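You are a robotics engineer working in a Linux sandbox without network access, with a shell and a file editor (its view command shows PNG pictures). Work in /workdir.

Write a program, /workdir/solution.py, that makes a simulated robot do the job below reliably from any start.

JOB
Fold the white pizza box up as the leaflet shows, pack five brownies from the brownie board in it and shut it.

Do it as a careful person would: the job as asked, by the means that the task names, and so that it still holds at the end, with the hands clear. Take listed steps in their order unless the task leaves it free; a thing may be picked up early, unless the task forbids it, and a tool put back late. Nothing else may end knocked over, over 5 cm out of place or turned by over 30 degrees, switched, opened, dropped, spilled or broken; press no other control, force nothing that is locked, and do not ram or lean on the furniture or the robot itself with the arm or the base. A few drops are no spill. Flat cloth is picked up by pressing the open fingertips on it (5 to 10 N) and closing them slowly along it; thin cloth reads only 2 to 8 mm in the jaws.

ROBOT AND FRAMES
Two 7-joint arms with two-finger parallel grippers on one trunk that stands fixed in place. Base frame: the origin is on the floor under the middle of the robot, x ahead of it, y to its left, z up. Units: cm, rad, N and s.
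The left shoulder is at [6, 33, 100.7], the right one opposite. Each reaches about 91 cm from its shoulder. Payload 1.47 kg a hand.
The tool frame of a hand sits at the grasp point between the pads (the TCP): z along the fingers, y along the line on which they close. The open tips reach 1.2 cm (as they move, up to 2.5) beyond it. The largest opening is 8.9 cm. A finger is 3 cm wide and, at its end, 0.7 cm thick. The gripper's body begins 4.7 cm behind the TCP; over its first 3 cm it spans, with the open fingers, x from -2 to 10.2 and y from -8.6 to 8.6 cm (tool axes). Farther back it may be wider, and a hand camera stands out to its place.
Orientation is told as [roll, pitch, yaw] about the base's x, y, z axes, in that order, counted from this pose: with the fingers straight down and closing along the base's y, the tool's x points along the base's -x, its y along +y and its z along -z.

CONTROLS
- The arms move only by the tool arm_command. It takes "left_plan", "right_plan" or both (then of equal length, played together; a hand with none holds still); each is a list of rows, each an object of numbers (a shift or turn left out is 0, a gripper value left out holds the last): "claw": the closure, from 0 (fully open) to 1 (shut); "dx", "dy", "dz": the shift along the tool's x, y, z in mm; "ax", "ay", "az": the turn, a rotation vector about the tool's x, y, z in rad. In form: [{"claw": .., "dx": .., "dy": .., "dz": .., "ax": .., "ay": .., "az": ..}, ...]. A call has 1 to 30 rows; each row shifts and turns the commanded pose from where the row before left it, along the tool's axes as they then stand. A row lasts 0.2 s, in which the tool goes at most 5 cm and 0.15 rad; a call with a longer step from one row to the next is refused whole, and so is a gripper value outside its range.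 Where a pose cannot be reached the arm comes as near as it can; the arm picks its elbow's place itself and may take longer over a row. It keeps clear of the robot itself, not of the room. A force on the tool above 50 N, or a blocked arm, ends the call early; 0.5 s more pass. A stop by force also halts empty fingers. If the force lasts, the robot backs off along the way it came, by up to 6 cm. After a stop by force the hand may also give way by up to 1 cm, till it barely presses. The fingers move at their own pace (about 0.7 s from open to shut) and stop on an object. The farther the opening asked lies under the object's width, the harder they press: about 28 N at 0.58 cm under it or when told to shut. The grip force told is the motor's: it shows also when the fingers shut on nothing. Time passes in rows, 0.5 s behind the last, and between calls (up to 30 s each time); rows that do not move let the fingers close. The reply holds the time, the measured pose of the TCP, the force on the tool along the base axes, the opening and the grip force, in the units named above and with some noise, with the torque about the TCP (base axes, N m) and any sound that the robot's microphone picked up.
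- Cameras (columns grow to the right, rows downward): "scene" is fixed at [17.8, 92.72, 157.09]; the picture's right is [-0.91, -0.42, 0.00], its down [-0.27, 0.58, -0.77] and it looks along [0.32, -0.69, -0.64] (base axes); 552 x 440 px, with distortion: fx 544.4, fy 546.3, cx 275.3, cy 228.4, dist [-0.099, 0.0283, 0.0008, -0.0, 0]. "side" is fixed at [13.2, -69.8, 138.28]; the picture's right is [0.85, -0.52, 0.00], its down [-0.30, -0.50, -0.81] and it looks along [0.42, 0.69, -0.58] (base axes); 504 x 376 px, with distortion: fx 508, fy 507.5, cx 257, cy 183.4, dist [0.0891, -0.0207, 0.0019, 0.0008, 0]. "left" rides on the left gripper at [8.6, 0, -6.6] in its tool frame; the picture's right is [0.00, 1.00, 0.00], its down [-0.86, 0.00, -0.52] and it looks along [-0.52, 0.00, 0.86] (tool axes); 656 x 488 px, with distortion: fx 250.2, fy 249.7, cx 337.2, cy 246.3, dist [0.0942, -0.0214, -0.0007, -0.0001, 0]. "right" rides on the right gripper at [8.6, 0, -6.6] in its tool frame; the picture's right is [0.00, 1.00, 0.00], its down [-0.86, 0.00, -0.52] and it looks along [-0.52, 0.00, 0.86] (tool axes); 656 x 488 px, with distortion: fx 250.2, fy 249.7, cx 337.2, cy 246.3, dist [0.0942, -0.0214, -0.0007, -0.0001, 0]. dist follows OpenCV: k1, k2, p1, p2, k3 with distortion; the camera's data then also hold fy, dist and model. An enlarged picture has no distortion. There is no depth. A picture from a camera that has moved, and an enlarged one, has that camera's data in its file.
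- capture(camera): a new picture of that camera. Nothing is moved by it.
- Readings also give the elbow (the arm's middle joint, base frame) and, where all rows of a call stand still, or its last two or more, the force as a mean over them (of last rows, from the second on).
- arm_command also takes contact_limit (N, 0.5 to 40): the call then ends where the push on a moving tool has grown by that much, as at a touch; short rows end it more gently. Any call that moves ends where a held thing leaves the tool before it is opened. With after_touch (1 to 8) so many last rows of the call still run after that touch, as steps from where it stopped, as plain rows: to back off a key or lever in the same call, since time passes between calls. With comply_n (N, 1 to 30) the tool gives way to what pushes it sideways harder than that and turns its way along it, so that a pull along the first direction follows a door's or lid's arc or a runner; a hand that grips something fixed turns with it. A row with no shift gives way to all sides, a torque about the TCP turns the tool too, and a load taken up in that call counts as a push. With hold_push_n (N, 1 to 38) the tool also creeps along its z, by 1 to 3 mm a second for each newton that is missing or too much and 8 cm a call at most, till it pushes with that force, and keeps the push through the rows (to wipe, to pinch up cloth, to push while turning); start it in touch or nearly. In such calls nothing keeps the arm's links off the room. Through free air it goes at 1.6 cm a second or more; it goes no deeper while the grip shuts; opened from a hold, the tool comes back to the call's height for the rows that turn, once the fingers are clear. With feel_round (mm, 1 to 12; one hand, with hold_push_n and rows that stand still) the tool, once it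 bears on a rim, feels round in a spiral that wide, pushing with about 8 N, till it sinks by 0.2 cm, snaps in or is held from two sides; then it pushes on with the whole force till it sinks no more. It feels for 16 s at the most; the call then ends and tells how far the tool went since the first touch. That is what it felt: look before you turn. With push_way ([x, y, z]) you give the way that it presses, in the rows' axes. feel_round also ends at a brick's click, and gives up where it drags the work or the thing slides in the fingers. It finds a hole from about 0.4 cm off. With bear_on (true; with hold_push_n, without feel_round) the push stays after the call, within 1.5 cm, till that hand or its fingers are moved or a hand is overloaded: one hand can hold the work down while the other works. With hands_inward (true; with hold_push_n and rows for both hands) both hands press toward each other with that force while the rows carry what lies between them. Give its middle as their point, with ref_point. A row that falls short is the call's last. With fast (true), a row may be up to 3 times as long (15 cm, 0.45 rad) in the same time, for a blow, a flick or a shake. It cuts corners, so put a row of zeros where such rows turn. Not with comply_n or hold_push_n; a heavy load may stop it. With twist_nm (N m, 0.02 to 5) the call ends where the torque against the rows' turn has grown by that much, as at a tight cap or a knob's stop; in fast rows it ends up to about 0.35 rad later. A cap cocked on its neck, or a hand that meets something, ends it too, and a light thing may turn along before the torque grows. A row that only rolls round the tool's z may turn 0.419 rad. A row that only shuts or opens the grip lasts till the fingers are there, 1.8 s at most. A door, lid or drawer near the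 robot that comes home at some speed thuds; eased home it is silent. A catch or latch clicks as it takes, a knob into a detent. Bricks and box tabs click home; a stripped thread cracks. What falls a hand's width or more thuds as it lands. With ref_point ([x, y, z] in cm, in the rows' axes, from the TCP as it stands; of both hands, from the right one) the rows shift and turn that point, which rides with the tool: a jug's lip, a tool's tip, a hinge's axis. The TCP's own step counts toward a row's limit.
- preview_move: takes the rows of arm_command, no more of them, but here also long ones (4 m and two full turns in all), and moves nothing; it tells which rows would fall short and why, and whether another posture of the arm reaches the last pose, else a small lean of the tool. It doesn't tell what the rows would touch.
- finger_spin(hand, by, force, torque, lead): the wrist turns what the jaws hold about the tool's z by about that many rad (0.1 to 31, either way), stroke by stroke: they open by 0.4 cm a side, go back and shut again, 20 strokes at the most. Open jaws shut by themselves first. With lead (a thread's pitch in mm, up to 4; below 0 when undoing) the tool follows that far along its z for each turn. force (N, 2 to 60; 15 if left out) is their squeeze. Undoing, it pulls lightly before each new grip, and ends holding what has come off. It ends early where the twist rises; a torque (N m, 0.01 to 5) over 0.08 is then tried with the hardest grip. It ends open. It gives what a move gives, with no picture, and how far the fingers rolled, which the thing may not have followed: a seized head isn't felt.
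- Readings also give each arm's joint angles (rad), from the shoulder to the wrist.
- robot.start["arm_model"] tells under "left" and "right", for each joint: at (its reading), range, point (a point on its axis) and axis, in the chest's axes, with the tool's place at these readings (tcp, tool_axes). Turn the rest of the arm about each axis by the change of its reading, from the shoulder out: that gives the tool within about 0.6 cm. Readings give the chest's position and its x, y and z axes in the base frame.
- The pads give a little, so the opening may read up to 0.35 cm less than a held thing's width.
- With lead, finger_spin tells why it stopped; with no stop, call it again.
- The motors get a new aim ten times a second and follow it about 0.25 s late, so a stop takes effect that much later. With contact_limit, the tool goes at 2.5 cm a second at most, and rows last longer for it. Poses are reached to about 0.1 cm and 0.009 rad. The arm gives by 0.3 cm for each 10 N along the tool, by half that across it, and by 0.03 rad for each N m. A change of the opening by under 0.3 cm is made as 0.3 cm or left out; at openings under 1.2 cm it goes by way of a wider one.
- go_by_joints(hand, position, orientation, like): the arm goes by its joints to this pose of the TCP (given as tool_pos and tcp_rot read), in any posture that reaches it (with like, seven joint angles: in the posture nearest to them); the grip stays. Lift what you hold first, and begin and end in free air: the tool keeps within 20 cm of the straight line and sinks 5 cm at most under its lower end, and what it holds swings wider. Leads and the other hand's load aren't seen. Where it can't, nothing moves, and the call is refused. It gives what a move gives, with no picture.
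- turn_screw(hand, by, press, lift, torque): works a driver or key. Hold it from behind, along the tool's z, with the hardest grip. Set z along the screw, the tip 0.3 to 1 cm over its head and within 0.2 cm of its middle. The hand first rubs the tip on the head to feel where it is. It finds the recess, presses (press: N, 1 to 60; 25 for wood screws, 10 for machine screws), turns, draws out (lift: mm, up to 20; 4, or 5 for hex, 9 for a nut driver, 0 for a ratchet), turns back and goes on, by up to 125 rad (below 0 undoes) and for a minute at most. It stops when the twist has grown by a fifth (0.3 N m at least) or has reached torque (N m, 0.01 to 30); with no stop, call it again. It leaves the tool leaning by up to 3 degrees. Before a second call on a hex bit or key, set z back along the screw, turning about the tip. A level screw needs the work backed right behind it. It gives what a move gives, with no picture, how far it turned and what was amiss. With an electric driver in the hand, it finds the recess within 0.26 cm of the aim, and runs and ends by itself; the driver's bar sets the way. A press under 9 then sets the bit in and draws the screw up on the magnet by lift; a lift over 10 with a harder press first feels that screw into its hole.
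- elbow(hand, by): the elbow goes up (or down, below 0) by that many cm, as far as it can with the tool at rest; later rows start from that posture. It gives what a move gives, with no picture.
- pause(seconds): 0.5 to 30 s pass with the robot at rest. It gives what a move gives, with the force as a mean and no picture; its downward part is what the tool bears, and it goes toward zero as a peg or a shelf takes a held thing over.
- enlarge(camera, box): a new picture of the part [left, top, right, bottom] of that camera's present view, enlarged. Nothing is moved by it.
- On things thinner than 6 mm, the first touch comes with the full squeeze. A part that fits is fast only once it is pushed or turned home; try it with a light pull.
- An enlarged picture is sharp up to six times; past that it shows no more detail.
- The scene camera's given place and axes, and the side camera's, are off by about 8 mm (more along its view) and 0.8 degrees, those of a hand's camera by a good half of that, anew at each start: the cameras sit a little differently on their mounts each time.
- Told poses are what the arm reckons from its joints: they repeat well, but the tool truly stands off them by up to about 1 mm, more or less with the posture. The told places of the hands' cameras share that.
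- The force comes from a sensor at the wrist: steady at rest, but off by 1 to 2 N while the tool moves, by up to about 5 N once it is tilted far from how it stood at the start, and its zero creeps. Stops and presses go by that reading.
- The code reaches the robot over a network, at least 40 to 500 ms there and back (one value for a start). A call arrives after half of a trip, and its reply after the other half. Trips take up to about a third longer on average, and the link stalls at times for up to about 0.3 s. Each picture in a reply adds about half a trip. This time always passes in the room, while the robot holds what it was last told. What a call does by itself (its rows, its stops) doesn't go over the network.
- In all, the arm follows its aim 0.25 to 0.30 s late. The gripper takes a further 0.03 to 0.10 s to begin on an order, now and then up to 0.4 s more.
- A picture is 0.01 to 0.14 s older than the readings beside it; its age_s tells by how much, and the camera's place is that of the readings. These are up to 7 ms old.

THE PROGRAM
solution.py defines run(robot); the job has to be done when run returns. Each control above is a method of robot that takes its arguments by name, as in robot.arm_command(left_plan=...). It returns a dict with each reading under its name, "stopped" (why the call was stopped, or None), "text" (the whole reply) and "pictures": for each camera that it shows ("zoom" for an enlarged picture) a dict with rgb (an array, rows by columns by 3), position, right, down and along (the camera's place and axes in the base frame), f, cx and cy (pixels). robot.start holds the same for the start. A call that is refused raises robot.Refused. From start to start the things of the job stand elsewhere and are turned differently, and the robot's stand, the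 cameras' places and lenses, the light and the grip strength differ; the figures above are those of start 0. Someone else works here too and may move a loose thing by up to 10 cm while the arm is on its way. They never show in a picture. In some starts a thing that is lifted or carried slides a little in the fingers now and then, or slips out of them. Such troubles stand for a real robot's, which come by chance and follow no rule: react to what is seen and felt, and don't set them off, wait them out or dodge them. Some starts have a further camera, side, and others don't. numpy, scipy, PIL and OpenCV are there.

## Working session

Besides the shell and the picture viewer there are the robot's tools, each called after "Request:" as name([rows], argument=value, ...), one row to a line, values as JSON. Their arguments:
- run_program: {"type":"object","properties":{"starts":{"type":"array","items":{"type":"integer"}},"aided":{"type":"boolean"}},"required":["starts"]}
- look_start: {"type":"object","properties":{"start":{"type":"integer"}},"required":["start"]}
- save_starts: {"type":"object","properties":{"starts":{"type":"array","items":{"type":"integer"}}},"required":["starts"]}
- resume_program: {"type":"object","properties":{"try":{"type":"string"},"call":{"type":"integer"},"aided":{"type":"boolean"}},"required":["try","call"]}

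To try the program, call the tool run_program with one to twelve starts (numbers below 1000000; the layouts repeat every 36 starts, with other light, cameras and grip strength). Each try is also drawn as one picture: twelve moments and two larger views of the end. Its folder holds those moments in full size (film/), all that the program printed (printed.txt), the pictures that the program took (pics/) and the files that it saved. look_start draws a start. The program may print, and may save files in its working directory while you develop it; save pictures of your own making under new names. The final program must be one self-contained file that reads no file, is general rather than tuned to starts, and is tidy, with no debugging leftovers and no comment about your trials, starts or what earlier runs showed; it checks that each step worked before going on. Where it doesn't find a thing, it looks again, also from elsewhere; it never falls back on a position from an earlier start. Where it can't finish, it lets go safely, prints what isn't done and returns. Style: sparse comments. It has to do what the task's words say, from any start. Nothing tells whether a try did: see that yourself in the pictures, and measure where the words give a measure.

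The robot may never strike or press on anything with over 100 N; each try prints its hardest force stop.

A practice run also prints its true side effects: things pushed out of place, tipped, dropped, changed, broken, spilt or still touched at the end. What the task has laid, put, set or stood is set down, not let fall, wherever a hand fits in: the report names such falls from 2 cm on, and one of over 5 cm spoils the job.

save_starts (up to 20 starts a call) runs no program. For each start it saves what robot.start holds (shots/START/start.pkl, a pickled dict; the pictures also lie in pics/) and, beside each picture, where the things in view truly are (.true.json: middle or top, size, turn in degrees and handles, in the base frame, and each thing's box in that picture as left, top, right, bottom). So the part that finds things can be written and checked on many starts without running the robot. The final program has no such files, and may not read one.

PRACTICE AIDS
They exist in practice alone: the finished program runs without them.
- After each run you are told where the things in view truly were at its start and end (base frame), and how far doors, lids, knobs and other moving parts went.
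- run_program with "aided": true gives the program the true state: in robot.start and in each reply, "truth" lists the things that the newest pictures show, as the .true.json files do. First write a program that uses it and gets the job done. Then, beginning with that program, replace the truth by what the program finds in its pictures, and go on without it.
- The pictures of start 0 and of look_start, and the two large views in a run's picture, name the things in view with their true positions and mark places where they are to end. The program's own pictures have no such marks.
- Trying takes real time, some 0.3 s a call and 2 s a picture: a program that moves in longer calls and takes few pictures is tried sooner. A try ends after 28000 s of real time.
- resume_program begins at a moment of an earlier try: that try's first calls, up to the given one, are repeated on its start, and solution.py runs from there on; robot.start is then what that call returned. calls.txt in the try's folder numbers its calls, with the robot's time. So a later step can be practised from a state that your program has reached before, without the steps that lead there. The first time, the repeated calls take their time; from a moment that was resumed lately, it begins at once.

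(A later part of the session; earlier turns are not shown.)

```bash
cd /workdir && ls && cat lib.py && cat ops.py
```

```text
B
L
__pycache__
cam.py
e.py
e_keep.py
fitk.py
lib.py
ops.py
pics
runs
shots
show.py
solution.py
start0
t1.py
tr.py
v
Joint 7 limit: yaw (rz(yaw)@R0) must be in ~[30,330] right, ~[-40,300] left (unwrapped, positive!); yaw180: camera to +x; yaw 90: camera to -y; yaw 270: camera to +y.
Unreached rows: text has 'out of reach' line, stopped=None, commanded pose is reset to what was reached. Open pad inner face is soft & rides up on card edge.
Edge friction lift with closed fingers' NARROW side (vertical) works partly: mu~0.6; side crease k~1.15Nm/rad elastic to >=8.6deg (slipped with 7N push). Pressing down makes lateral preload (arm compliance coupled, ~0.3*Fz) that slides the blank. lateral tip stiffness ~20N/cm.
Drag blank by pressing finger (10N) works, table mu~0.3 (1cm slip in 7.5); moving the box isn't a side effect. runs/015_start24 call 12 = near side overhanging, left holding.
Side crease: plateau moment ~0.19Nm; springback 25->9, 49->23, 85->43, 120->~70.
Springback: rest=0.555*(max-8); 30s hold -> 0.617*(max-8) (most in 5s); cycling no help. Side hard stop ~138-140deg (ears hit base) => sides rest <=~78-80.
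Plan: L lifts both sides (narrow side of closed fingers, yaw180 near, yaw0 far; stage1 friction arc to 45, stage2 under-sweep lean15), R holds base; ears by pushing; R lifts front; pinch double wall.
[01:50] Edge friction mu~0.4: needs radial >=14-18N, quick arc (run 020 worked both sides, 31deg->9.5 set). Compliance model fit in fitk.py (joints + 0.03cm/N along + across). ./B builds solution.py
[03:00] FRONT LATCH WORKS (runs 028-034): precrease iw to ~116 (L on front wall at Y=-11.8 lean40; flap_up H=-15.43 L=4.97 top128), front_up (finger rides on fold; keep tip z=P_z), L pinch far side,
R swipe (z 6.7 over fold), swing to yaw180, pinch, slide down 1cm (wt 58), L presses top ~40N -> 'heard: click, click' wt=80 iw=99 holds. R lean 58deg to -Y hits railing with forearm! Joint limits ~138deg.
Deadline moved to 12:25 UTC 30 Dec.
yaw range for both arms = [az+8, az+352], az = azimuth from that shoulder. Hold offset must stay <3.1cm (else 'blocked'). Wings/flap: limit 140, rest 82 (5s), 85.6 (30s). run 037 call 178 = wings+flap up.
import numpy as np, cv2, pickle
from scipy.spatial.transform import Rotation as Rot

R0 = np.diag([-1.0, 1.0, -1.0])
D = np.radians
def rot_of(rpy): return Rot.from_euler('xyz', rpy).as_matrix() @ R0
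def rpy_of(R): return Rot.from_matrix(R @ R0.T).as_euler('xyz')
def rx(a): return Rot.from_rotvec([D(a),0,0]).as_matrix()
def ry(a): return Rot.from_rotvec([0,D(a),0]).as_matrix()
def rz(a): return Rot.from_rotvec([0,0,D(a)]).as_matrix()
def V(*a): return np.array(a,float)
def tip_z(w): return 2.5+1.13*(np.sqrt(30.25-(w/2-1)**2)-5.41)
def split(R):
    z=R[:,2]; ax=np.cross([0,0,-1.],z); n=np.linalg.norm(ax)
    t=ax/n*np.arctan2(n,-z[2]) if n>1e-9 else np.zeros(3)
    F=Rot.from_rotvec(-t).as_matrix()@R@R0.T
    return V(t[0],t[1],(np.arctan2(F[1,0],F[0,0])+D(30))%(2*np.pi)-D(30))
def join(v): return Rot.from_rotvec([v[0],v[1],0]).as_matrix()@Rot.from_rotvec([0,0,v[2]]).as_matrix()@R0
def project(c,P):
    d=np.asarray(P,float)-c['position']
    z=d@c['along']; z=np.where(z>1e-3,z,1e-3)
    x=d@c['right']/z;y=d@c['down']/z
    if 'dist' in c:
        k1,k2,p1,p2,k3=c['dist']; r2=np.minimum(x*x+y*y,3.5)
        g=1+k1*r2+k2*r2**2+k3*r2**3
        x,y=x*g+2*p1*x*y+p2*(r2+2*x*x),y*g+p1*(r2+2*y*y)+2*p2*x*y
    return np.stack([c['cx']+c['f']*x,c['cy']+c.get('fy',c['f'])*y],-1)
GIVE=V(.68,.56,1.64,1.5,2.1,1.5,2.8)*1e-3
def log(*a):
    with open('log.txt','a') as f: print(*a,file=f)
def angles(T): return ' '.join(sorted(f"{''.join(w[0] for w in t['name'][16:].split()) if t['name'][16:]!='lid' else 'lid'}={t['now']:.0f}" for t in T or [] if 'now' in t and abs(t['now'])>0.5))
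class Rig:
    def __init__(s,robot):
        s.robot=robot; s.r=robot.start; s.cmd={}; s.cams=dict(robot.start.get('pictures',{})); s.truth={}; s.n=0
        s.note(robot.start)
        for h in ('left','right'): s.cmd[h]=s.pose(h)
        s.o=V(0,0,74); s.B=np.eye(3); s.model=robot.start.get('arm_model')
        if RESUME: s.n,s.cmd,s.o,s.B,s.model=pickle.loads(RESUME)
    def note(s,r):
        for t in r.get('truth',[]) or []: s.truth[t['name'].replace('white pizza box ','')]=t
    def boxframe(s):
        b=s.truth['white pizza box']; s.o=V(*b['centre'][:2],74); s.B=rz(b['yaw'])
    def pose(s,h): return np.array(s.r[h+'_tool_pos'],float),rot_of(s.r[h+'_tcp_rot'])
    def force(s,h): return s.B.T@np.array(s.r[h+'_force'])
    def at(s,P,R,pt=(0,0,2.5)):
        R=s.B@R
        return s.o+s.B@np.asarray(P,float)-R@np.asarray(pt,float),R
    def jac(s,h):
        m=s.model[h]; R=np.eye(3); t=np.zeros(3); A=[]; P=[]
        for a,p,q0,q in zip(m['axis'],m['point'],m['at'],s.r[h+'_joint angles']):
            a=R@a/np.linalg.norm(a); p=R@p+t; A.append(a); P.append(p)
            Q=Rot.from_rotvec(a*(q-q0)).as_matrix(); R=Q@R; t=Q@(t-p)+p
        return np.vstack([np.cross(A,(R@m['tcp']+t-np.array(P))/100).T,np.array(A).T])
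    def push(s,h,P,R,f,pt=(0,0,2.5)):
        p,R=s.at(P,R,pt); F=s.B@np.asarray(f,float); M=np.cross(R@np.asarray(pt,float)/100,F); J=s.jac(h)
        d=J@(GIVE*(J.T@np.r_[F,M])); Fa=R[:,2]*(F@R[:,2])
        return p+100*d[:3]+.034*Fa+.0125*(F-Fa),Rot.from_rotvec(d[3:]+.019*M).as_matrix()@R
    def where(s,h,pt=(0,0,2.5)):
        p,R=s.pose(h); return s.B.T@(p+R@np.asarray(pt,float)-s.o)
    def move(s,left=None,right=None,step=4.0,turn=0.14,claw=None,hold=0,**kw):
        way={h:(w if isinstance(w,list) else [w]) for h,w in (('left',left),('right',right)) if w is not None}
        m=max(len(w) for w in way.values())
        path={h:[s.cmd[h]] for h in way}; cl={h:{} for h in way}
        for i in range(m):
            tg={h:w[min(i,len(w)-1)] for h,w in way.items()}
            ab={h:(split(path[h][-1][1]),split(tg[h][1])) for h in way}
            n=int(max(1,*[np.ceil(np.linalg.norm(tg[h][0]-path[h][-1][0])/step-1e-6) for h in way],*[np.ceil(1.03*np.linalg.norm(b-a)/turn) for a,b in ab.values()]))
            for h in way:
                a,b=ab[h]; p=path[h][-1][0]
                if len(tg[h])>2: cl[h][len(path[h])-1]=1-tg[h][2]/8.9
                path[h]+=[(p+(tg[h][0]-p)*k/n,join(a+(b-a)*k/n)) for k in range(1,n+1)]
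        rows={}
        for h in way:
            path[h]+=[path[h][-1]]*hold
            rows[h]=[dict(zip(('dx','dy','dz','ax','ay','az'),map(float,[*(A.T@(q-p)*10).round(4),*Rot.from_matrix(A.T@B).as_rotvec().round(6)]))) for (p,A),(q,B) in zip(path[h],path[h][1:])]
            if claw and h in claw: rows[h][0]['claw']=claw[h]
            for k,c in cl[h].items(): rows[h][k]['claw']=float(np.clip(c,0,1))
        n=len(rows[next(iter(way))])
        for i in range(0,n,30):
            s.r=s.robot.arm_command(**{h+'_plan':v[i:i+30] for h,v in rows.items()},**kw); s.n+=1
            if s.r['stopped']: break
        for h in way:
            s.cmd[h]=path[h][-1]
            if s.r['stopped'] and "row's line" in s.r['stopped']:
                P=np.array([p for p,_ in path[h]]); q=s.pose(h)[0]; d=P[1:]-P[:-1]
                t=np.clip(((q-P[:-1])*d).sum(1)/((d*d).sum(1)+1e-12),0,1); C=P[:-1]+d*t[:,None]; k=np.argmin(np.linalg.norm(C-q,axis=1))
                a,b=split(path[h][k][1]),split(path[h][k+1][1]); s.cmd[h]=(C[k],join(a+(b-a)*t[k]))
            elif s.r['stopped'] or 'hold_push_n' in kw or 'comply_n' in kw: s.cmd[h]=s.pose(h)
            with open('data.pkl','ab') as f: pickle.dump((h,s.cmd[h],s.pose(h),s.r[h+'_joint angles'],s.r[h+'_force'],s.r[h+'_moment'],hold,s.r['stopped']),f)
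        s.log(way,{h:path[h][-1] for h in way}); s.save()
        if 'out of reach' in s.r['text']: raise RuntimeError('reach')
        return s.r['stopped']
    def shift(s,h,d,**kw):
        return s.move(**{h:(s.cmd[h][0]+s.B@np.asarray(d,float),s.cmd[h][1])},**kw)
    def save(s):
        with open('state.pkl','ab') as f: pickle.dump((s.n,s.cmd,s.o,s.B,s.model),f)
    def log(s,way,cur):
        log(f"[{s.n}] t={s.r['time']}",*[f"{h[0]}: tip {s.where(h).round(2)} F {s.force(h).round(1)} w {s.r[h+'_width']}" for h in way],*[f"({h[0]} F {s.force(h).round(0)})" for h in ('left','right') if h not in way and np.linalg.norm(s.force(h))>3.5],(s.r['stopped'] or '')[:260],angles(s.r.get('truth')),*[l[:400] for l in s.r['text'].split('\n') if not (l.startswith(('time:','chest ','left_','right_','stopped in')) or 'joints allow' in l)])
    def grip(s,h,w,rows=1):
        s.r=s.robot.arm_command(**{h+'_plan':[{'claw':float(1-w/8.9)}]*rows}); s.n+=1
    def wait(s,t):
        s.r=s.robot.pause(seconds=t); s.n+=1; s.save(); log(f'[{s.n}] wait',s.force('left').round(1),s.force('right').round(1))
    def press(s,h,n,rows=5,**kw):
        return s.move(**{h:s.cmd[h]},hold=rows,hold_push_n=n,**kw)
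    def snap(s,tag,cam='scene',P=(0,0,3),r=22,box=None):
        c=s.cams.get(cam)
        if cam in ('scene','side') and c is not None:
            W=s.o+s.B@np.asarray(P,float); u=project(c,W); k=c['f']*r/np.linalg.norm(W-c['position'])
            H,Wd=c['rgb'].shape[:2]
            q=s.robot.enlarge(camera=cam,box=[int(max(0,u[0]-k)),int(max(0,u[1]-k*.78)),int(min(Wd,u[0]+k)),int(min(H,u[1]+k*.78))]); im=q['pictures']['zoom']['rgb']
        elif box is not None:
            q=s.robot.enlarge(camera=cam,box=box); im=q['pictures']['zoom']['rgb'][::-1,::-1]
        else:
            q=s.robot.capture(camera=cam); im=q['pictures'][cam]['rgb']; s.cams[cam]=q['pictures'][cam]
            if cam in ('scene','side'): s.n+=1; return s.snap(tag,cam,P,r)
        s.n+=1; s.note(q); s.save()
        cv2.imwrite(f'snap_{s.n:03d}_{tag}.png',np.ascontiguousarray(im[:,:,::-1]))
        T=q.get('truth') or []
        log(f'[{s.n}] SNAP',tag,angles(T),[(t['centre'],t['yaw'],t['tilt']) for t in T if t['name']=='white pizza box'])
UP=V(0,0,1); EX=V(1,0,0); EY=V(0,1,0)
def lean(toward,deg):
    t=np.asarray(toward,float); return Rot.from_rotvec(np.cross(UP,t/np.linalg.norm(t))*D(deg)).as_matrix()
def hold(g,h,P,R,n=30,side=(0,0)):
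    P=V(*P,.3); pt=V(0,0,2.5); z=max(-(R@V(a*1.45,b*.55,0))[2] for a in(-1,1) for b in(-1,1)); P[2]+=z
    g.move(**{h:g.at(P+.8*UP,R)})
    g.move(**{h:[g.at(P,R),g.push(h,P,R,(0,0,-n*.6)),g.push(h,P,R,(*side,-n))]},step=.6)
def arc(o):
    return (lambda a: o*np.cos(D(a))+UP*np.sin(D(a))),(lambda a: -o*np.sin(D(a))+UP*np.cos(D(a)))
def catch(g,h,H,o,L,R,pt,N):
    E=H+o*L; E[2]=0
    g.move(**{h:[g.at(E+o*.8+UP*7,R,pt),g.at(E+o*.8+UP*.7,R,pt)]},hold=1); F0=g.force(h)
    g.move(**{h:[g.at(E+o*.6-UP*.05,R,pt),g.push(h,E,R,-o*N*.5-UP*2,pt),g.push(h,E,R,-o*N-UP*2,pt)]},step=.5)
    for i in range(3):
        F=g.force(h)-F0; w=g.where(h,pt); f=F@o
        log('  edge',w.round(2),F.round(1))
        if abs(f-N)<2.5 and (F[2]>.8 or w[2]<0) and F[2]<5: break
        E=E+o*((w-E)@o); E[2]+=(F[2]-2)*.03 if F[2]>.8 else -max(w[2],0)-.05
        g.move(**{h:g.push(h,E,R,-o*N-UP*2,pt)},step=.5)
    return (w-E)@o+(E-H)@o-L,E[2]
def flap_up(g,h,H,o,L,yaw,top=135,N=17,wait=5,T=4.5):
    H=V(*H,.15); o=V(*o,0); R=rz(yaw)@R0; u,n=arc(o)
    pt=V(-1.45*np.sign(R[:,0]@o),0,2.5)
    d,dz=catch(g,h,H,o,L,R,pt,N); H=H+o*d
    def C(a):
        if a<=90:
            s=np.interp(a,[36,75],[0,.9]); k=np.interp(a,[24,36,48,60,75,90],[N,.85*N,2.2*T,1.55*T,1.2*T,T])
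            f=-k*u(a)+T*n(a) if a<30 else -k*o
            return g.push(h,H+u(a)*L-n(a)*.15-UP*(s-dz*(1-a/90)),R,f,pt)
        return g.push(h,H+u(a)*(L-.9)-n(a)*.15,R,T*n(a),pt)
    g.move(**{h:[C(a) for a in (12,24,36,48,60,75,90,*np.linspace(90,top,5)[1:]) if a<=top]},step=5)
    g.wait(wait)
    if top<90:
        g.move(**{h:g.at(H+u(top)*L+o*2.5-UP*.8,R,pt)}); return
    P=lambda a: g.at(H+u(a)*(L-.9)-n(a)*.15,R,pt)
    g.move(**{h:[P(a) for a in np.linspace(top,60,5)[1:]]+[g.at(H+u(60)*L+o*.7+UP*5,R,pt)]})
def ear_in(g,h,sx,sy,yaw,sig=85,top=145,wait=4):
    R=rz(yaw)@R0; w=EX*sx*np.cos(D(sig))+UP*np.sin(D(sig)); m=-EX*sx*np.sin(D(sig))+UP*np.cos(D(sig))
    H=V(sx*9.15,sy*9.33,.15)+w*3.6
    def C(b,gap=0):
        e=sy*EY*np.cos(D(b))+m*np.sin(D(b)); k=-sy*EY*np.sin(D(b))+m*np.cos(D(b))
        P=H+3.6*e-k*(.15+gap+1.45*abs(k@R[:,0])+1.1*abs(k@R[:,1])); P[2]=max(P[2]-.7,2.6); return P
    g.move(**{h:[g.at(C(0,1.)+UP*5,R),g.at(C(0,1.),R)]})
    g.move(**{h:[g.at(C(b),R) for b in np.linspace(0,top,11)]},step=2)
    g.wait(wait)
    g.move(**{h:[g.at(C(top-25),R),g.at(C(top-50),R),g.at(C(top-50)+UP*6,R)]})


def side_pose(g,sx,y,yaw,tilt,sig,up=0):
    R=lean(EX*sx,90-sig)@lean(EY*np.sign(tilt),abs(tilt))@rz(yaw)@R0
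    return g.at(V(sx*9.15,y,.15+up)+(EX*sx*np.cos(D(sig))+UP*np.sin(D(sig)))*2.8,R)
def pinch_side(g,h,sx,y,yaw,tilt,sig=85):
    a=(g,sx,y,yaw,tilt)
    g.move(**{h:[(*side_pose(*a,80,7),4),side_pose(*a,80)]})
    g.move(**{h:(*side_pose(*a,sig),0)},hold=3)
    return a
def unpinch(g,h,a,sig=85):
    g.move(**{h:[(*side_pose(*a,sig),4)]},hold=2); g.move(**{h:side_pose(*a,sig,7)})
def roll_pose(g,y,z,xo,lead=0,sx=-1):
    tau=np.degrees(np.arcsin(np.clip((z-3.4)/8.9,0,1))); psi=sx*np.degrees(np.arcsin(lead/8.9/np.cos(D(tau))))
    R=rz(psi)@lean(EX*sx,tau)@rz(90)@R0; k=np.sign(R[0,1]*sx)
    pin=R@V(0,-k*4.6,1.2); out=min(sx*(R@V(a,k*4.45,1.2))[0] for a in(-1.4,1.4))
    return g.at((sx*(xo-out),y-pin[1],z-pin[2]),R,(0,0,0))
def roll_front(g,a):
    h='right'; A=lambda *b: roll_pose(g,*b)
    g.move(right=[(*A(-22.8,3,11.3),8.9),A(-22.8,.3,11.3)],hold=2)
    g.move(right=[A(y-1.45,z,11.3,l) for y,z,l in((-20.1,.3,0),(-19.7,.9,0),(-19.06,2.6,0),(-17.84,4.6,.5),(-16.08,6.5,1.5),(-13.9,7.9,2.2),(-11.6,8.5,2.8),(-9.2,8.6,3))],step=1.2)
    g.move(right=A(-10.6,8.6,9.3,3),left=side_pose(*a,89),step=1)
    g.snap('f90',cam=h)
    for grp in (((-9,8.6,3),),((-7.35,7.7,2),),((-6,6.5,1),(-5,5.6,0)),((-4,3.5,0),),((-4.6,2.6,0),(-5.4,2.,0)),((-6.4,1.5,0),),((-7.2,1.4,0),),((-7.6,1.4,0),)):
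        if g.move(**{h:[A(y,z,9.3,l) for y,z,l in grp]},step=1,contact_limit=25): break
        if grp[0][1] in(3.5,1.5): g.snap('roll',cam=h)
def front_up(g,h,x=0,N=9,top=89):
    H=V(x,-9.66,.15); o=-EY; R=rz(90)@R0; u,n=arc(o); pt=V(1.45*np.sign(R[1,0]),0,2.5)
    g.move(**{h:[g.at(H+o*9.5+UP*7,R,pt),g.at(H+o*9+UP*.3,R,pt)]})
    def C(a):
        k=np.interp(a,[12,24,36,48,60,75,90],[N,N,7,5.5,4.5,3.7,3.3]); f=-k*u(a)+3.2*n(a) if a<30 else -k*o
        P=H+u(a)*5.9-n(a)*.15; P[2]=max(P[2]-np.interp(a,[24,75],[0,1.6]),.3)
        return g.push(h,P,R,f,pt)
    g.move(**{h:[g.at(H+o*6.2+UP*.15,R,pt),g.push(h,H+o*5.92+UP*.15,R,-o*N,pt)]},step=1.5)
    g.move(**{h:[C(a) for a in (12,24,36)]},step=5)
    for a in (48,60,68,75,82,top):
        if g.move(**{h:C(a)},step=5): break
    g.wait(3)
    g.move(**{h:[g.at(H+o*5.5+UP*3.5,R,pt),g.at(H+o*6+UP*10,R,pt)]})
def strad(g,y,z,tau,w,x=0):
    R=lean(-EY,tau)@rz(180)@R0
    return (*g.at((x,y,z),R,(0,w/2,tip_z(w))),w)
def roll_in(g,h='right'):
    S=lambda *a: strad(g,*a); Y=-9.85
    g.move(**{h:[S(-17.5,9,58,8.9),S(-15,3,58,8.9)]})
    g.move(**{h:[S(-12.5,3,58,8.9),S(-11.3,3.6,58,8.9),S(Y,4.2,58,8.9)]},step=1.5)
    g.snap('up',P=(0,-10,5),r=14)
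    for a in ((4.2,45,5.2),(4.2,25,5),(4,0,4.4),(3.4,0,4),(2.9,0,3.6),(2.4,0,3.1),(2,0,2.7),(1.7,0,2.2),(1.5,0,1.8),(1.4,0,1.3)):
        if g.move(**{h:S(Y,*a)},step=1.5): return
    p,R,_=S(Y,1.4,0,.95)
    g.move(**{h:(p,R,0)},hold=3)
def swipe(g,a):
    h='right'; A=lambda *b: roll_pose(g,*b)
    g.move(right=[(*A(-18,9,11.3,1),8.9),A(-17,3,11.3,1)])
    g.move(right=[A(y-1.45,z,11.3,l) for y,z,l in((-13.9,3,1),(-12,4,2),(-10.2,4.5,3))],step=1.5)
    g.move(right=A(-11.45,4.8,9.3,3),left=side_pose(*a,89.5),step=1)
    for y,z,l in((-9.85,6.7,3),(-8.,6.7,2),(-6.3,6.6,1),(-5.6,6.,0),(-4.6,5.4,0),(-3.9,4.5,0),(-3.7,3.4,0),(-4,2.4,0),(-4.6,1.7,0),(-5.3,1.4,0),(-5.7,1.4,0),(-6.1,1.4,0),(-6.4,1.4,0)):
        if g.move(right=A(y-1.45,z,9.3,l),step=1): break
def lid_pt(bw,lid,t,s=0):
    a=D(bw); b=D(bw+lid)
    return V(0,9.66+5.11*np.cos(a)+t*np.cos(b)-s*np.sin(b),.15+5.11*np.sin(a)+t*np.sin(b)+s*np.cos(b))
def lift_lid(g,h='left'):
    def C(a,lf,up=0):
        d=a+lf; R=rx(d-90)@rz(180)@R0
        return g.at(lid_pt(a,0,18.33)+V(0,np.cos(D(d)),np.sin(D(d)))*(2.2+up),R)
    g.move(**{h:[(*C(0,82,7),3.5),C(0,82)]})
    g.move(**{h:(*C(0,82),0)},hold=3)
    g.move(**{h:[C(a,82-a/5) for a in(5,12,20,30,40,50,60)]},step=3); g.wait(2)
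    g.move(**{h:[C(a,82-a/10) for a in(50,40,30)]},step=3)
    g.move(**{h:(*C(30,79),3.5)},hold=3); g.move(**{h:C(28,82,6)})
```

```bash
cd /workdir && cat B L show.py cam.py tr.py e.py; ls runs | tail -50
```

```text
#!/usr/bin/env python3
# ./B [run call]  builds solution.py (experiment), optionally with the rig state of a run's call inlined
import sys,pickle,glob,os,time
os.chdir('/workdir'); res=None
if len(sys.argv)>2:
    f=open(glob.glob('runs/'+sys.argv[1]+'*/state.pkl')[0],'rb')
    while True:
        try: st=pickle.load(f)
        except EOFError: break
        if st[0]<=int(sys.argv[2]): res=(int(sys.argv[2]),)+st[1:]
    res=pickle.dumps(res)
src=f'RESUME={res!r}\n'+''.join(open(x).read() for x in ('lib.py','ops.py','e.py'))
compile(src,'s','exec'); open('solution.py','w').write(src); print(time.ctime())
#!/bin/bash
d=$(ls -dt /workdir/runs/* | head -1); f=$(find $d -name log.txt); cat $f
import sys,glob,cv2,numpy as np,os
d=sorted(glob.glob('runs/*'),key=os.path.getmtime)[-1] if len(sys.argv)<2 or sys.argv[1]=='-' else glob.glob('runs/'+sys.argv[1]+'*')[0]
fs=sorted(glob.glob(d+'/**/snap_*.png',recursive=True))
if len(sys.argv)>2: fs=[fs[int(i)] for i in sys.argv[2].split(',')] if ':' not in sys.argv[2] else eval('fs['+sys.argv[2]+']')
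W=int(sys.argv[3]) if len(sys.argv)>3 else 400; H=int(W*.78); nc=min(len(fs),1600//W)
ims=[]
for f in fs:
    im=cv2.resize(cv2.imread(f),(W,H),interpolation=cv2.INTER_AREA); cv2.putText(im,os.path.basename(f)[5:-4],(3,14),0,0.5,(0,0,255),1); ims.append(im)
while len(ims)%nc: ims.append(ims[0]*0)
cv2.imwrite('v/a.png',np.vstack([np.hstack(ims[i:i+nc]) for i in range(0,len(ims),nc)]))
print(d,len(fs))
import numpy as np,cv2,json
def load(f):
    c=json.load(open(f.replace('.png','.json')))
    c={k:(np.array(v) if isinstance(v,list) else v) for k,v in c.items()}
    c['rgb']=cv2.imread(f)[:,:,::-1].copy()
    return c
def project(c,P):
    d=np.asarray(P,float)-c['position']
    z=d@c['along']; z=np.where(z>1e-3,z,1e-3)
    x=d@c['right']/z;y=d@c['down']/z
    if 'dist' in c:
        k1,k2,p1,p2,k3=c['dist']; r2=np.minimum(x*x+y*y,3.5)
        g=1+k1*r2+k2*r2**2+k3*r2**3
        x,y=x*g+2*p1*x*y+p2*(r2+2*x*x),y*g+p1*(r2+2*y*y)+2*p2*x*y
    return np.stack([c['cx']+c['f']*x,c['cy']+c.get('fy',c['f'])*y],-1)
def rect(c,org,ex,ey,ur,vr,s):
    u=np.arange(ur[0],ur[1],1/s);v=np.arange(vr[0],vr[1],1/s)
    P=np.array(org)+u[None,:,None]*np.array(ex)+v[:,None,None]*np.array(ey)
    m=project(c,P).astype(np.float32)
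    return cv2.remap(c['rgb'],m[...,0],m[...,1],cv2.INTER_CUBIC)
import json,glob
def truth(s):
    d={}
    for f in sorted(glob.glob(f'shots/{s}/pics/*.true.json')):
        for t in json.load(open(f))['things']:
            t=dict(t); t.pop('box',None)
            d[(t['name'],tuple(t.get('centre',t.get('top',[]))))]=t
    return list(d.values())
def run(robot):
    np.set_printoptions(suppress=True,linewidth=200)
    g=Rig(robot); g.boxframe(); h='left'; sy=1; R=rz(270)@R0
    for sx,tops in((-1,(140,148,154,160,166,172)),(1,(158,))):
        m=-EX*sx; H=V(sx*9.15,sy*9.33,3.75)
        def C(b,gap=0):
            e=sy*EY*np.cos(D(b))+m*np.sin(D(b)); k=-sy*EY*np.sin(D(b))+m*np.cos(D(b))
            P=H+3.6*e-k*(.15+gap+1.45*abs(k@R[:,0])+1.1*abs(k@R[:,1])); P[2]=3; return P
        g.move(**{h:[g.at(C(0,1.)+UP*6,R),g.at(C(0,1.),R)]})
        g.move(**{h:[g.at(C(b),R) for b in np.linspace(0,130,10)]},step=2)
        for top in tops:
            g.move(left=[g.at(C(top-8),R),g.at(C(top),R)],hold=2)
            if np.linalg.norm(g.force(h))>12: break
        g.wait(5)
        g.move(**{h:[g.at(C(top-25),R),g.at(C(top-50),R),g.at(C(80),R),g.at(C(80)+UP*6,R)]})
003_start0
004_start24
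005_start24
006_start24
007_start24
008_start24
009_start24
010_start24
011_start24
012_start24
013_start24
014_start24
015_start24
016_start24
017_start24
018_start24
019_start24
020_start24
021_start24
022_start24
023_start24
024_start24
025_start24
026_start24
027_start24
028_start24
029_start24
030_start24
031_start24
032_start24
033_start24
034_start24
035_start24
036_start24
037_start24
038_start24
039_start24
040_start24
041_start24
```

View /workdir/start0/pics/000_scene.png

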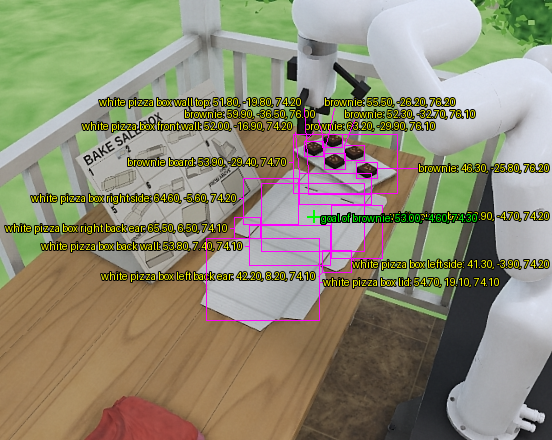

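```bash
cd /workdir && ls v | head -80; for r in 033 034 035 037 039; do echo "=== $r"; sed -n '/^def run/,$p' runs/${r}_start24/solution.py; done
```

```text
a.png
left0.png
left1.png
left2.png
scene0.png
scene1.png
scene2.png
=== 033
def run(robot):
    np.set_printoptions(suppress=True,linewidth=200)
    g=Rig(robot); a=(g,1,5,90,35)
    def S(psi,x,y,z):
        R=rz(90+psi)@R0; k=np.sign((rz(90)@R0)[0,1])
        c=[R@V(i*1.45,k*j,1.2) for i in(-1,1) for j in(4.45,5.1)]; m=R@V(0,k*4.7,1.2)
        return g.at((x-m[0],y-min(p[1] for p in c),z+1.2),R,(0,0,0))
    g.move(right=[S(0,-.5,-7.4,1.8)]+[S(p,-.5-2*np.sin(D(2*p)),-7.4,1.8) for p in(15,30,45,60,75,90)],step=2)
    R=rz(180)@R0
    def Pn(w,yin,z): return (*g.at((-.5,yin-w/2,z),R,(0,0,tip_z(w))),w)
    for w,y,z in((6.5,-7.4,1.8),(4.5,-7.4,1.7),(3.2,-7.4,1.6),(2.5,-7.45,1.5)):
        g.move(right=Pn(w,y,z),hold=2)
    g.move(left=(*side_pose(*a,89),3),hold=2)
    for w,y,z in((1.8,-8.1,1.5),(0,-9.35,1.5)):
        g.move(right=Pn(w,y,z),hold=3); log(g.r['right_grip_force'])
    g.snap('pinch',cam='left'); g.snap('pinch',cam='right')
    for i in range(3): g.shift('right',(0,0,-.35),step=.2)
    g.snap('down',cam='left')
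    g.move(right=Pn(3,-7.85,.6),hold=3)
    g.snap('end',cam='left')
=== 034
def run(robot):
    np.set_printoptions(suppress=True,linewidth=200)
    g=Rig(robot); a=(g,1,5,90,35)
    g.move(left=side_pose(*a,89,9)); g.snap('a',P=(0,-10,5),r=14); g.boxframe()
    RL=lean((-.5,1,0),35)@rz(270)@R0
    low=min(((R_:=RL@V(i*1.45,j*.55,0))[2] for i in(-1,1) for j in(-1,1)))
    g.move(left=[(*g.at((-6,4,13),rz(200)@R0),0),g.at((-6.5,-3,10),RL),g.at((-6.5,-9.3,7.2),RL)])
    for z,f in((5.9,5),(5.8,12),(5.7,20),(5.6,27),(5.5,33),(5.5,38)):
        g.move(left=g.push('left',(-6.5,-9.3,z),RL,(0,0,-f)),step=.6)
    g.snap('press',cam='right')
    g.move(left=g.at((-6.5,-8.5,8.5),RL))
    g.move(right=(*g.cmd['right'],3),hold=3)
    g.snap('end',cam='right'); g.shift('right',(0,0,8)); g.snap('end',cam='right')
=== 035
def run(robot):
    np.set_printoptions(suppress=True,linewidth=200)
    g=Rig(robot)
    g.move(left=g.at((-9,8,13),rz(270)@R0))
    g.shift('right',(0,0,.8)); g.shift('right',(0,-7,0),step=2); g.snap('a',P=(0,0,3)); g.boxframe()
    for sx in(-1,1): ear_in(g,'left',sx,1,270,sig=90,top=142)
    g.snap('ears',P=(0,8,3),r=18)
    g.move(right=(*g.cmd['right'],3),hold=3); g.shift('right',(0,0,9)); g.snap('a',P=(0,20,3)); g.boxframe()
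    RH=lean((0,-1,0),30)@rz(180)@R0
    g.move(left=g.at((-14,26,13),rz(270)@R0)); g.move(left=g.at((-14,26,12),rz(0)@R0),right=(*g.at((3,24,11),RH),0))
    hold(g,'right',(3,24),RH,33,(-6,0))
    flap_up(g,'left',(-8.73,25.5),(-1,0),4.42,0,top=140)
    g.snap('w1',P=(0,24,3),r=18)
=== 037
def run(robot):
    np.set_printoptions(suppress=True,linewidth=200)
    g=Rig(robot)
    RH=lean((0,-1,0),30)@rz(180)@R0
    g.move(left=[g.at((-13,35,14),R0),g.at((12,35,14),R0),g.at((16,27,12),R0)],right=[g.at((3,24,3),RH),g.at((-3,23,3),RH)])
    hold(g,'right',(-3,23),RH,29,(6,0))
    flap_up(g,'left',(8.73,26),(1,0),4.42,0,top=137,wait=30)
    g.snap('w2',P=(0,24,3),r=18); g.boxframe()
    g.move(left=[g.at((12,36,13),R0),g.at((0,38,13),rz(270)@R0)],right=[g.at((-3,23,3),RH),g.at((0,23,3),RH)])
    hold(g,'right',(0,23),RH,29,(0,5))
    flap_up(g,'left',(0,33.1),(0,1),4.3,270,top=137,wait=10)
    g.move(right=g.at((0,20,12),RH),left=g.at((0,40,14),rz(270)@R0))
    g.snap('flap',P=(0,20,3),r=22)
=== 039
def run(robot):
    np.set_printoptions(suppress=True,linewidth=200)
    g=Rig(robot); g.snap('a'); g.boxframe()
    g.move(right=[g.at((-3,5,14),rz(150)@R0),g.at((-9,-5,13),rz(90)@R0)],left=g.at((0,34,14),rz(180)@R0))
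    a=pinch_side(g,'right',-1,-4,90,-28,90)
    lift_lid(g); g.snap('lift',P=(0,18,6),r=24)
    R=lean(EY,20)@rz(270)@R0; pt=V(1.45*np.sign(-R[1,0]),0,2.5)
    g.move(left=[g.at((0,36,20),rz(200)@R0),g.at((0,37,15),R,pt),g.at((0,33,6),R,pt)])
    def C(b,l,t): return g.at(lid_pt(b,l,t,-.15),R,pt)
    g.move(left=[g.at(lid_pt(b,0,18.33,-.15)-R@V(0,0,-2.5),R,pt) for b in(25,35,45,55,65)],step=3)
    g.move(left=[C(75,0,15.8),C(89,0,15.8)],step=3); g.snap('up',P=(0,10,10),r=24)
    for l in(15,30,36,40,44,48,52,56,60):
        if g.move(left=C(90,l,15.8),step=3,hold=2) or np.linalg.norm(g.force('left'))>12: break
    g.snap('in',P=(0,6,6),r=16); g.snap('in',cam='side',P=(0,6,6),r=16)
```

```bash
cd /workdir && ls runs/041_start24 runs/039_start24 && cat runs/039_start24/log.txt | cut -c1-260 && python3 show.py 039 : 520
```

```text
runs/039_start24:
calls.txt
data.pkl
film
film.png
log.txt
pics
printed.txt
snap_180_a.png
snap_191_lift.png
snap_195_up.png
snap_205_in.png
snap_207_in.png
solution.py
state.pkl

runs/041_start24:
calls.txt
data.pkl
film
film.png
log.txt
pics
printed.txt
solution.py
state.pkl
[180] SNAP a lbe=78 lf=82 llw=82 ls=90 rbe=77 rlw=86 rs=91 [([50.9, 2.1, 74.2], 2.0, 0)]
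[181] t=346.0 l: tip [-0.24 34.42 13.75] F [-0.3 -0.3 -0.1] w 0.0 r: tip [-8.81 -4.87 12.97] F [-0.1  0.2  0. ] w 0.0  fw=90 iw=99 lbe=78 lf=82 llw=82 ls=90 rlw=86 wt=80 stops so far: 1
[182] t=347.9 r: tip [-9.48 -3.91  2.86] F [-0.2 -0.8  0.1] w 4.0  fw=90 iw=99 lbe=78 lf=82 llw=82 ls=90 rfe=90 wt=80 stops so far: 1
[183] t=349.6 r: tip [-8.96 -3.96  2.91] F [-0.  -0.6 -0.1] w 0.32  fw=90 iw=99 lbe=78 lf=82 ls=90 rfe=90 rs=91 wt=80 stops so far: 1
[184] t=351.0 l: tip [-0.25 33.73  2.07] F [ 0.5 -0.  -0.3] w 3.49  fw=90 iw=99 lbe=78 lf=82 llw=82 ls=90 rlw=86 wt=80 stops so far: 1
[185] t=352.9 l: tip [-0.28 33.46  2.13] F [-0.6 -3.8  1.3] w 0.32  fw=90 iw=99 lbe=78 lf=81 llw=82 ls=90 rlw=86 wt=80 stops so far: 1
[186] t=355.9 l: tip [-0.28 20.41 21.9 ] F [-1.3  0.  -1.1] w 0.32 (r F [-1. -1.  7.])  fw=90 iw=99 lbe=79 lf=63 lid=44 llw=82 ls=89 rlw=86 wt=80 stops so far: 1
[187] wait [-1.3 -0.1 -0.8] [-0.4 -0.8  6.2]
[188] t=360.4 l: tip [-0.23 29.56 13.77] F [-1.3 -2.3 -0.3] w 0.32 (r F [-0. -0.  6.])  fw=90 iw=99 lbe=78 lf=77 lid=21 llw=82 ls=90 rlw=86 wt=80 stops so far: 1
[189] t=362.9 l: tip [-0.28 29.59 13.64] F [-0.8  0.   0.8] w 3.49 (r F [0. 0. 5.])  fw=90 iw=99 lbe=78 lf=76 lid=16 llw=82 ls=90 rlw=86 wt=80 stops so far: 1
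[190] t=363.9 l: tip [-0.29 27.96 18.59] F [-1.   0.1  1. ] w 3.49 (r F [0. 1. 5.])  fw=90 iw=99 lbe=78 lf=76 lid=16 llw=82 ls=90 rfe=90 wt=80 stops so far: 1
[191] SNAP lift fw=90 iw=99 lbe=78 lf=76 lid=16 llw=82 ls=90 rlw=86 wt=80 [([51.2, 2.1, 74.5], 2.0, 2)]
[192] t=368.3 l: tip [-0.27 34.65  5.27] F [ 1.1  0.1 -0.4] w 3.49 (r F [-0. -0.  4.])  fw=90 iw=99 lbe=78 lf=76 lid=16 llw=82 ls=90 rlw=86 wt=80 stops so far: 1
[193] t=371.0 l: tip [-0.27 20.54 18.23] F [ 0.8  0.7 -1.6] w 3.49  fw=90 iw=99 lbe=79 lf=76 lid=56 llw=82 ls=89 rlw=86 wt=80 stops so far: 1
[194] t=372.4 l: tip [-0.27 11.88 20.33] F [ 1.2  0.6 -0.1] w 3.49  fw=90 iw=99 lbe=79 lf=76 lid=80 llw=82 ls=89 rlw=86 wt=80 stops so far: 1
[195] SNAP up fw=90 iw=99 lbe=79 lf=76 lid=80 llw=82 ls=89 rlw=86 wt=80 [([51.1, 2.0, 74.3], 2.0, 1)]
[196] t=374.1 l: tip [-0.21  7.55 19.99] F [1.2 4.3 3. ] w 3.52 (r F [-0. -4. -1.])  fw=90 iw=99 lbe=79 lf=76 lid=89 llw=82 ls=89 rlw=85 wt=80 stops so far: 1
[197] t=375.5 l: tip [-0.32  3.54 18.3 ] F [ 1.1 -0.1 -0.6] w 3.49  bw=1 fw=90 iw=99 lbe=78 ls=90 rbe=77 rfe=90 rs=89 wt=80 stops so far: 1
[198] t=376.8 l: tip [-0.31  2.14 17.37] F [ 1.1  0.2 -0.7] w 3.49  bw=1 fw=90 iw=99 lbe=78 ls=90 rbe=77 rfe=90 rs=89 wt=80 stops so far: 1
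[199] t=378.1 l: tip [-0.28  1.29 16.73] F [ 1.2 -0.  -0.8] w 3.49  bw=1 fw=90 iw=99 lbe=78 ls=90 rbe=77 rfe=90 rs=89 wt=80 stops so far: 1
[200] t=379.3 l: tip [-0.28  0.45 16.06] F [ 1.1  0.2 -0.6] w 3.49  bw=1 fw=90 iw=99 lbe=78 ls=90 rbe=77 rfe=90 rs=89 wt=80 stops so far: 1
[201] t=380.6 l: tip [-0.3  -0.28 15.25] F [ 0.9 -0.2 -0.8] w 3.49  bw=1 fw=90 iw=99 lbe=78 ls=90 rbe=77 rfe=90 rs=89 wt=80 stops so far: 1
[202] t=381.9 l: tip [-0.29 -1.01 14.41] F [ 0.9 -0.1 -0.6] w 3.49  bw=1 fw=90 iw=99 lbe=78 ls=90 rbe=77 rfe=90 rs=89 wt=80 stops so far: 1
[203] t=383.1 l: tip [-0.29 -1.72 13.55] F [ 0.9  0.1 -0.7] w 3.49  bw=1 fw=90 iw=99 lbe=78 ls=90 rbe=77 rfe=90 rs=89 wt=80 stops so far: 1
[204] t=385.2 l: tip [-0.21 -2.24 12.59] F [ 1.  -0.1 -0.6] w 3.49  bw=1 fw=90 iw=99 lbe=78 ls=90 rbe=77 rfe=90 rs=89 wt=80 stops so far: 1
[205] SNAP in bw=1 fw=90 iw=99 lbe=78 lid=33 ls=90 rbe=77 rs=89 wt=80 [([51.1, 2.0, 74.3], 2.0, 1)]
[207] SNAP in fw=90 iw=99 lbe=78 lfe=90 ls=90 rbe=77 rfe=90 rs=89 wt=80 [([51.1, 2.0, 74.3], 2.0, 1)]
runs/039_start24 5
```

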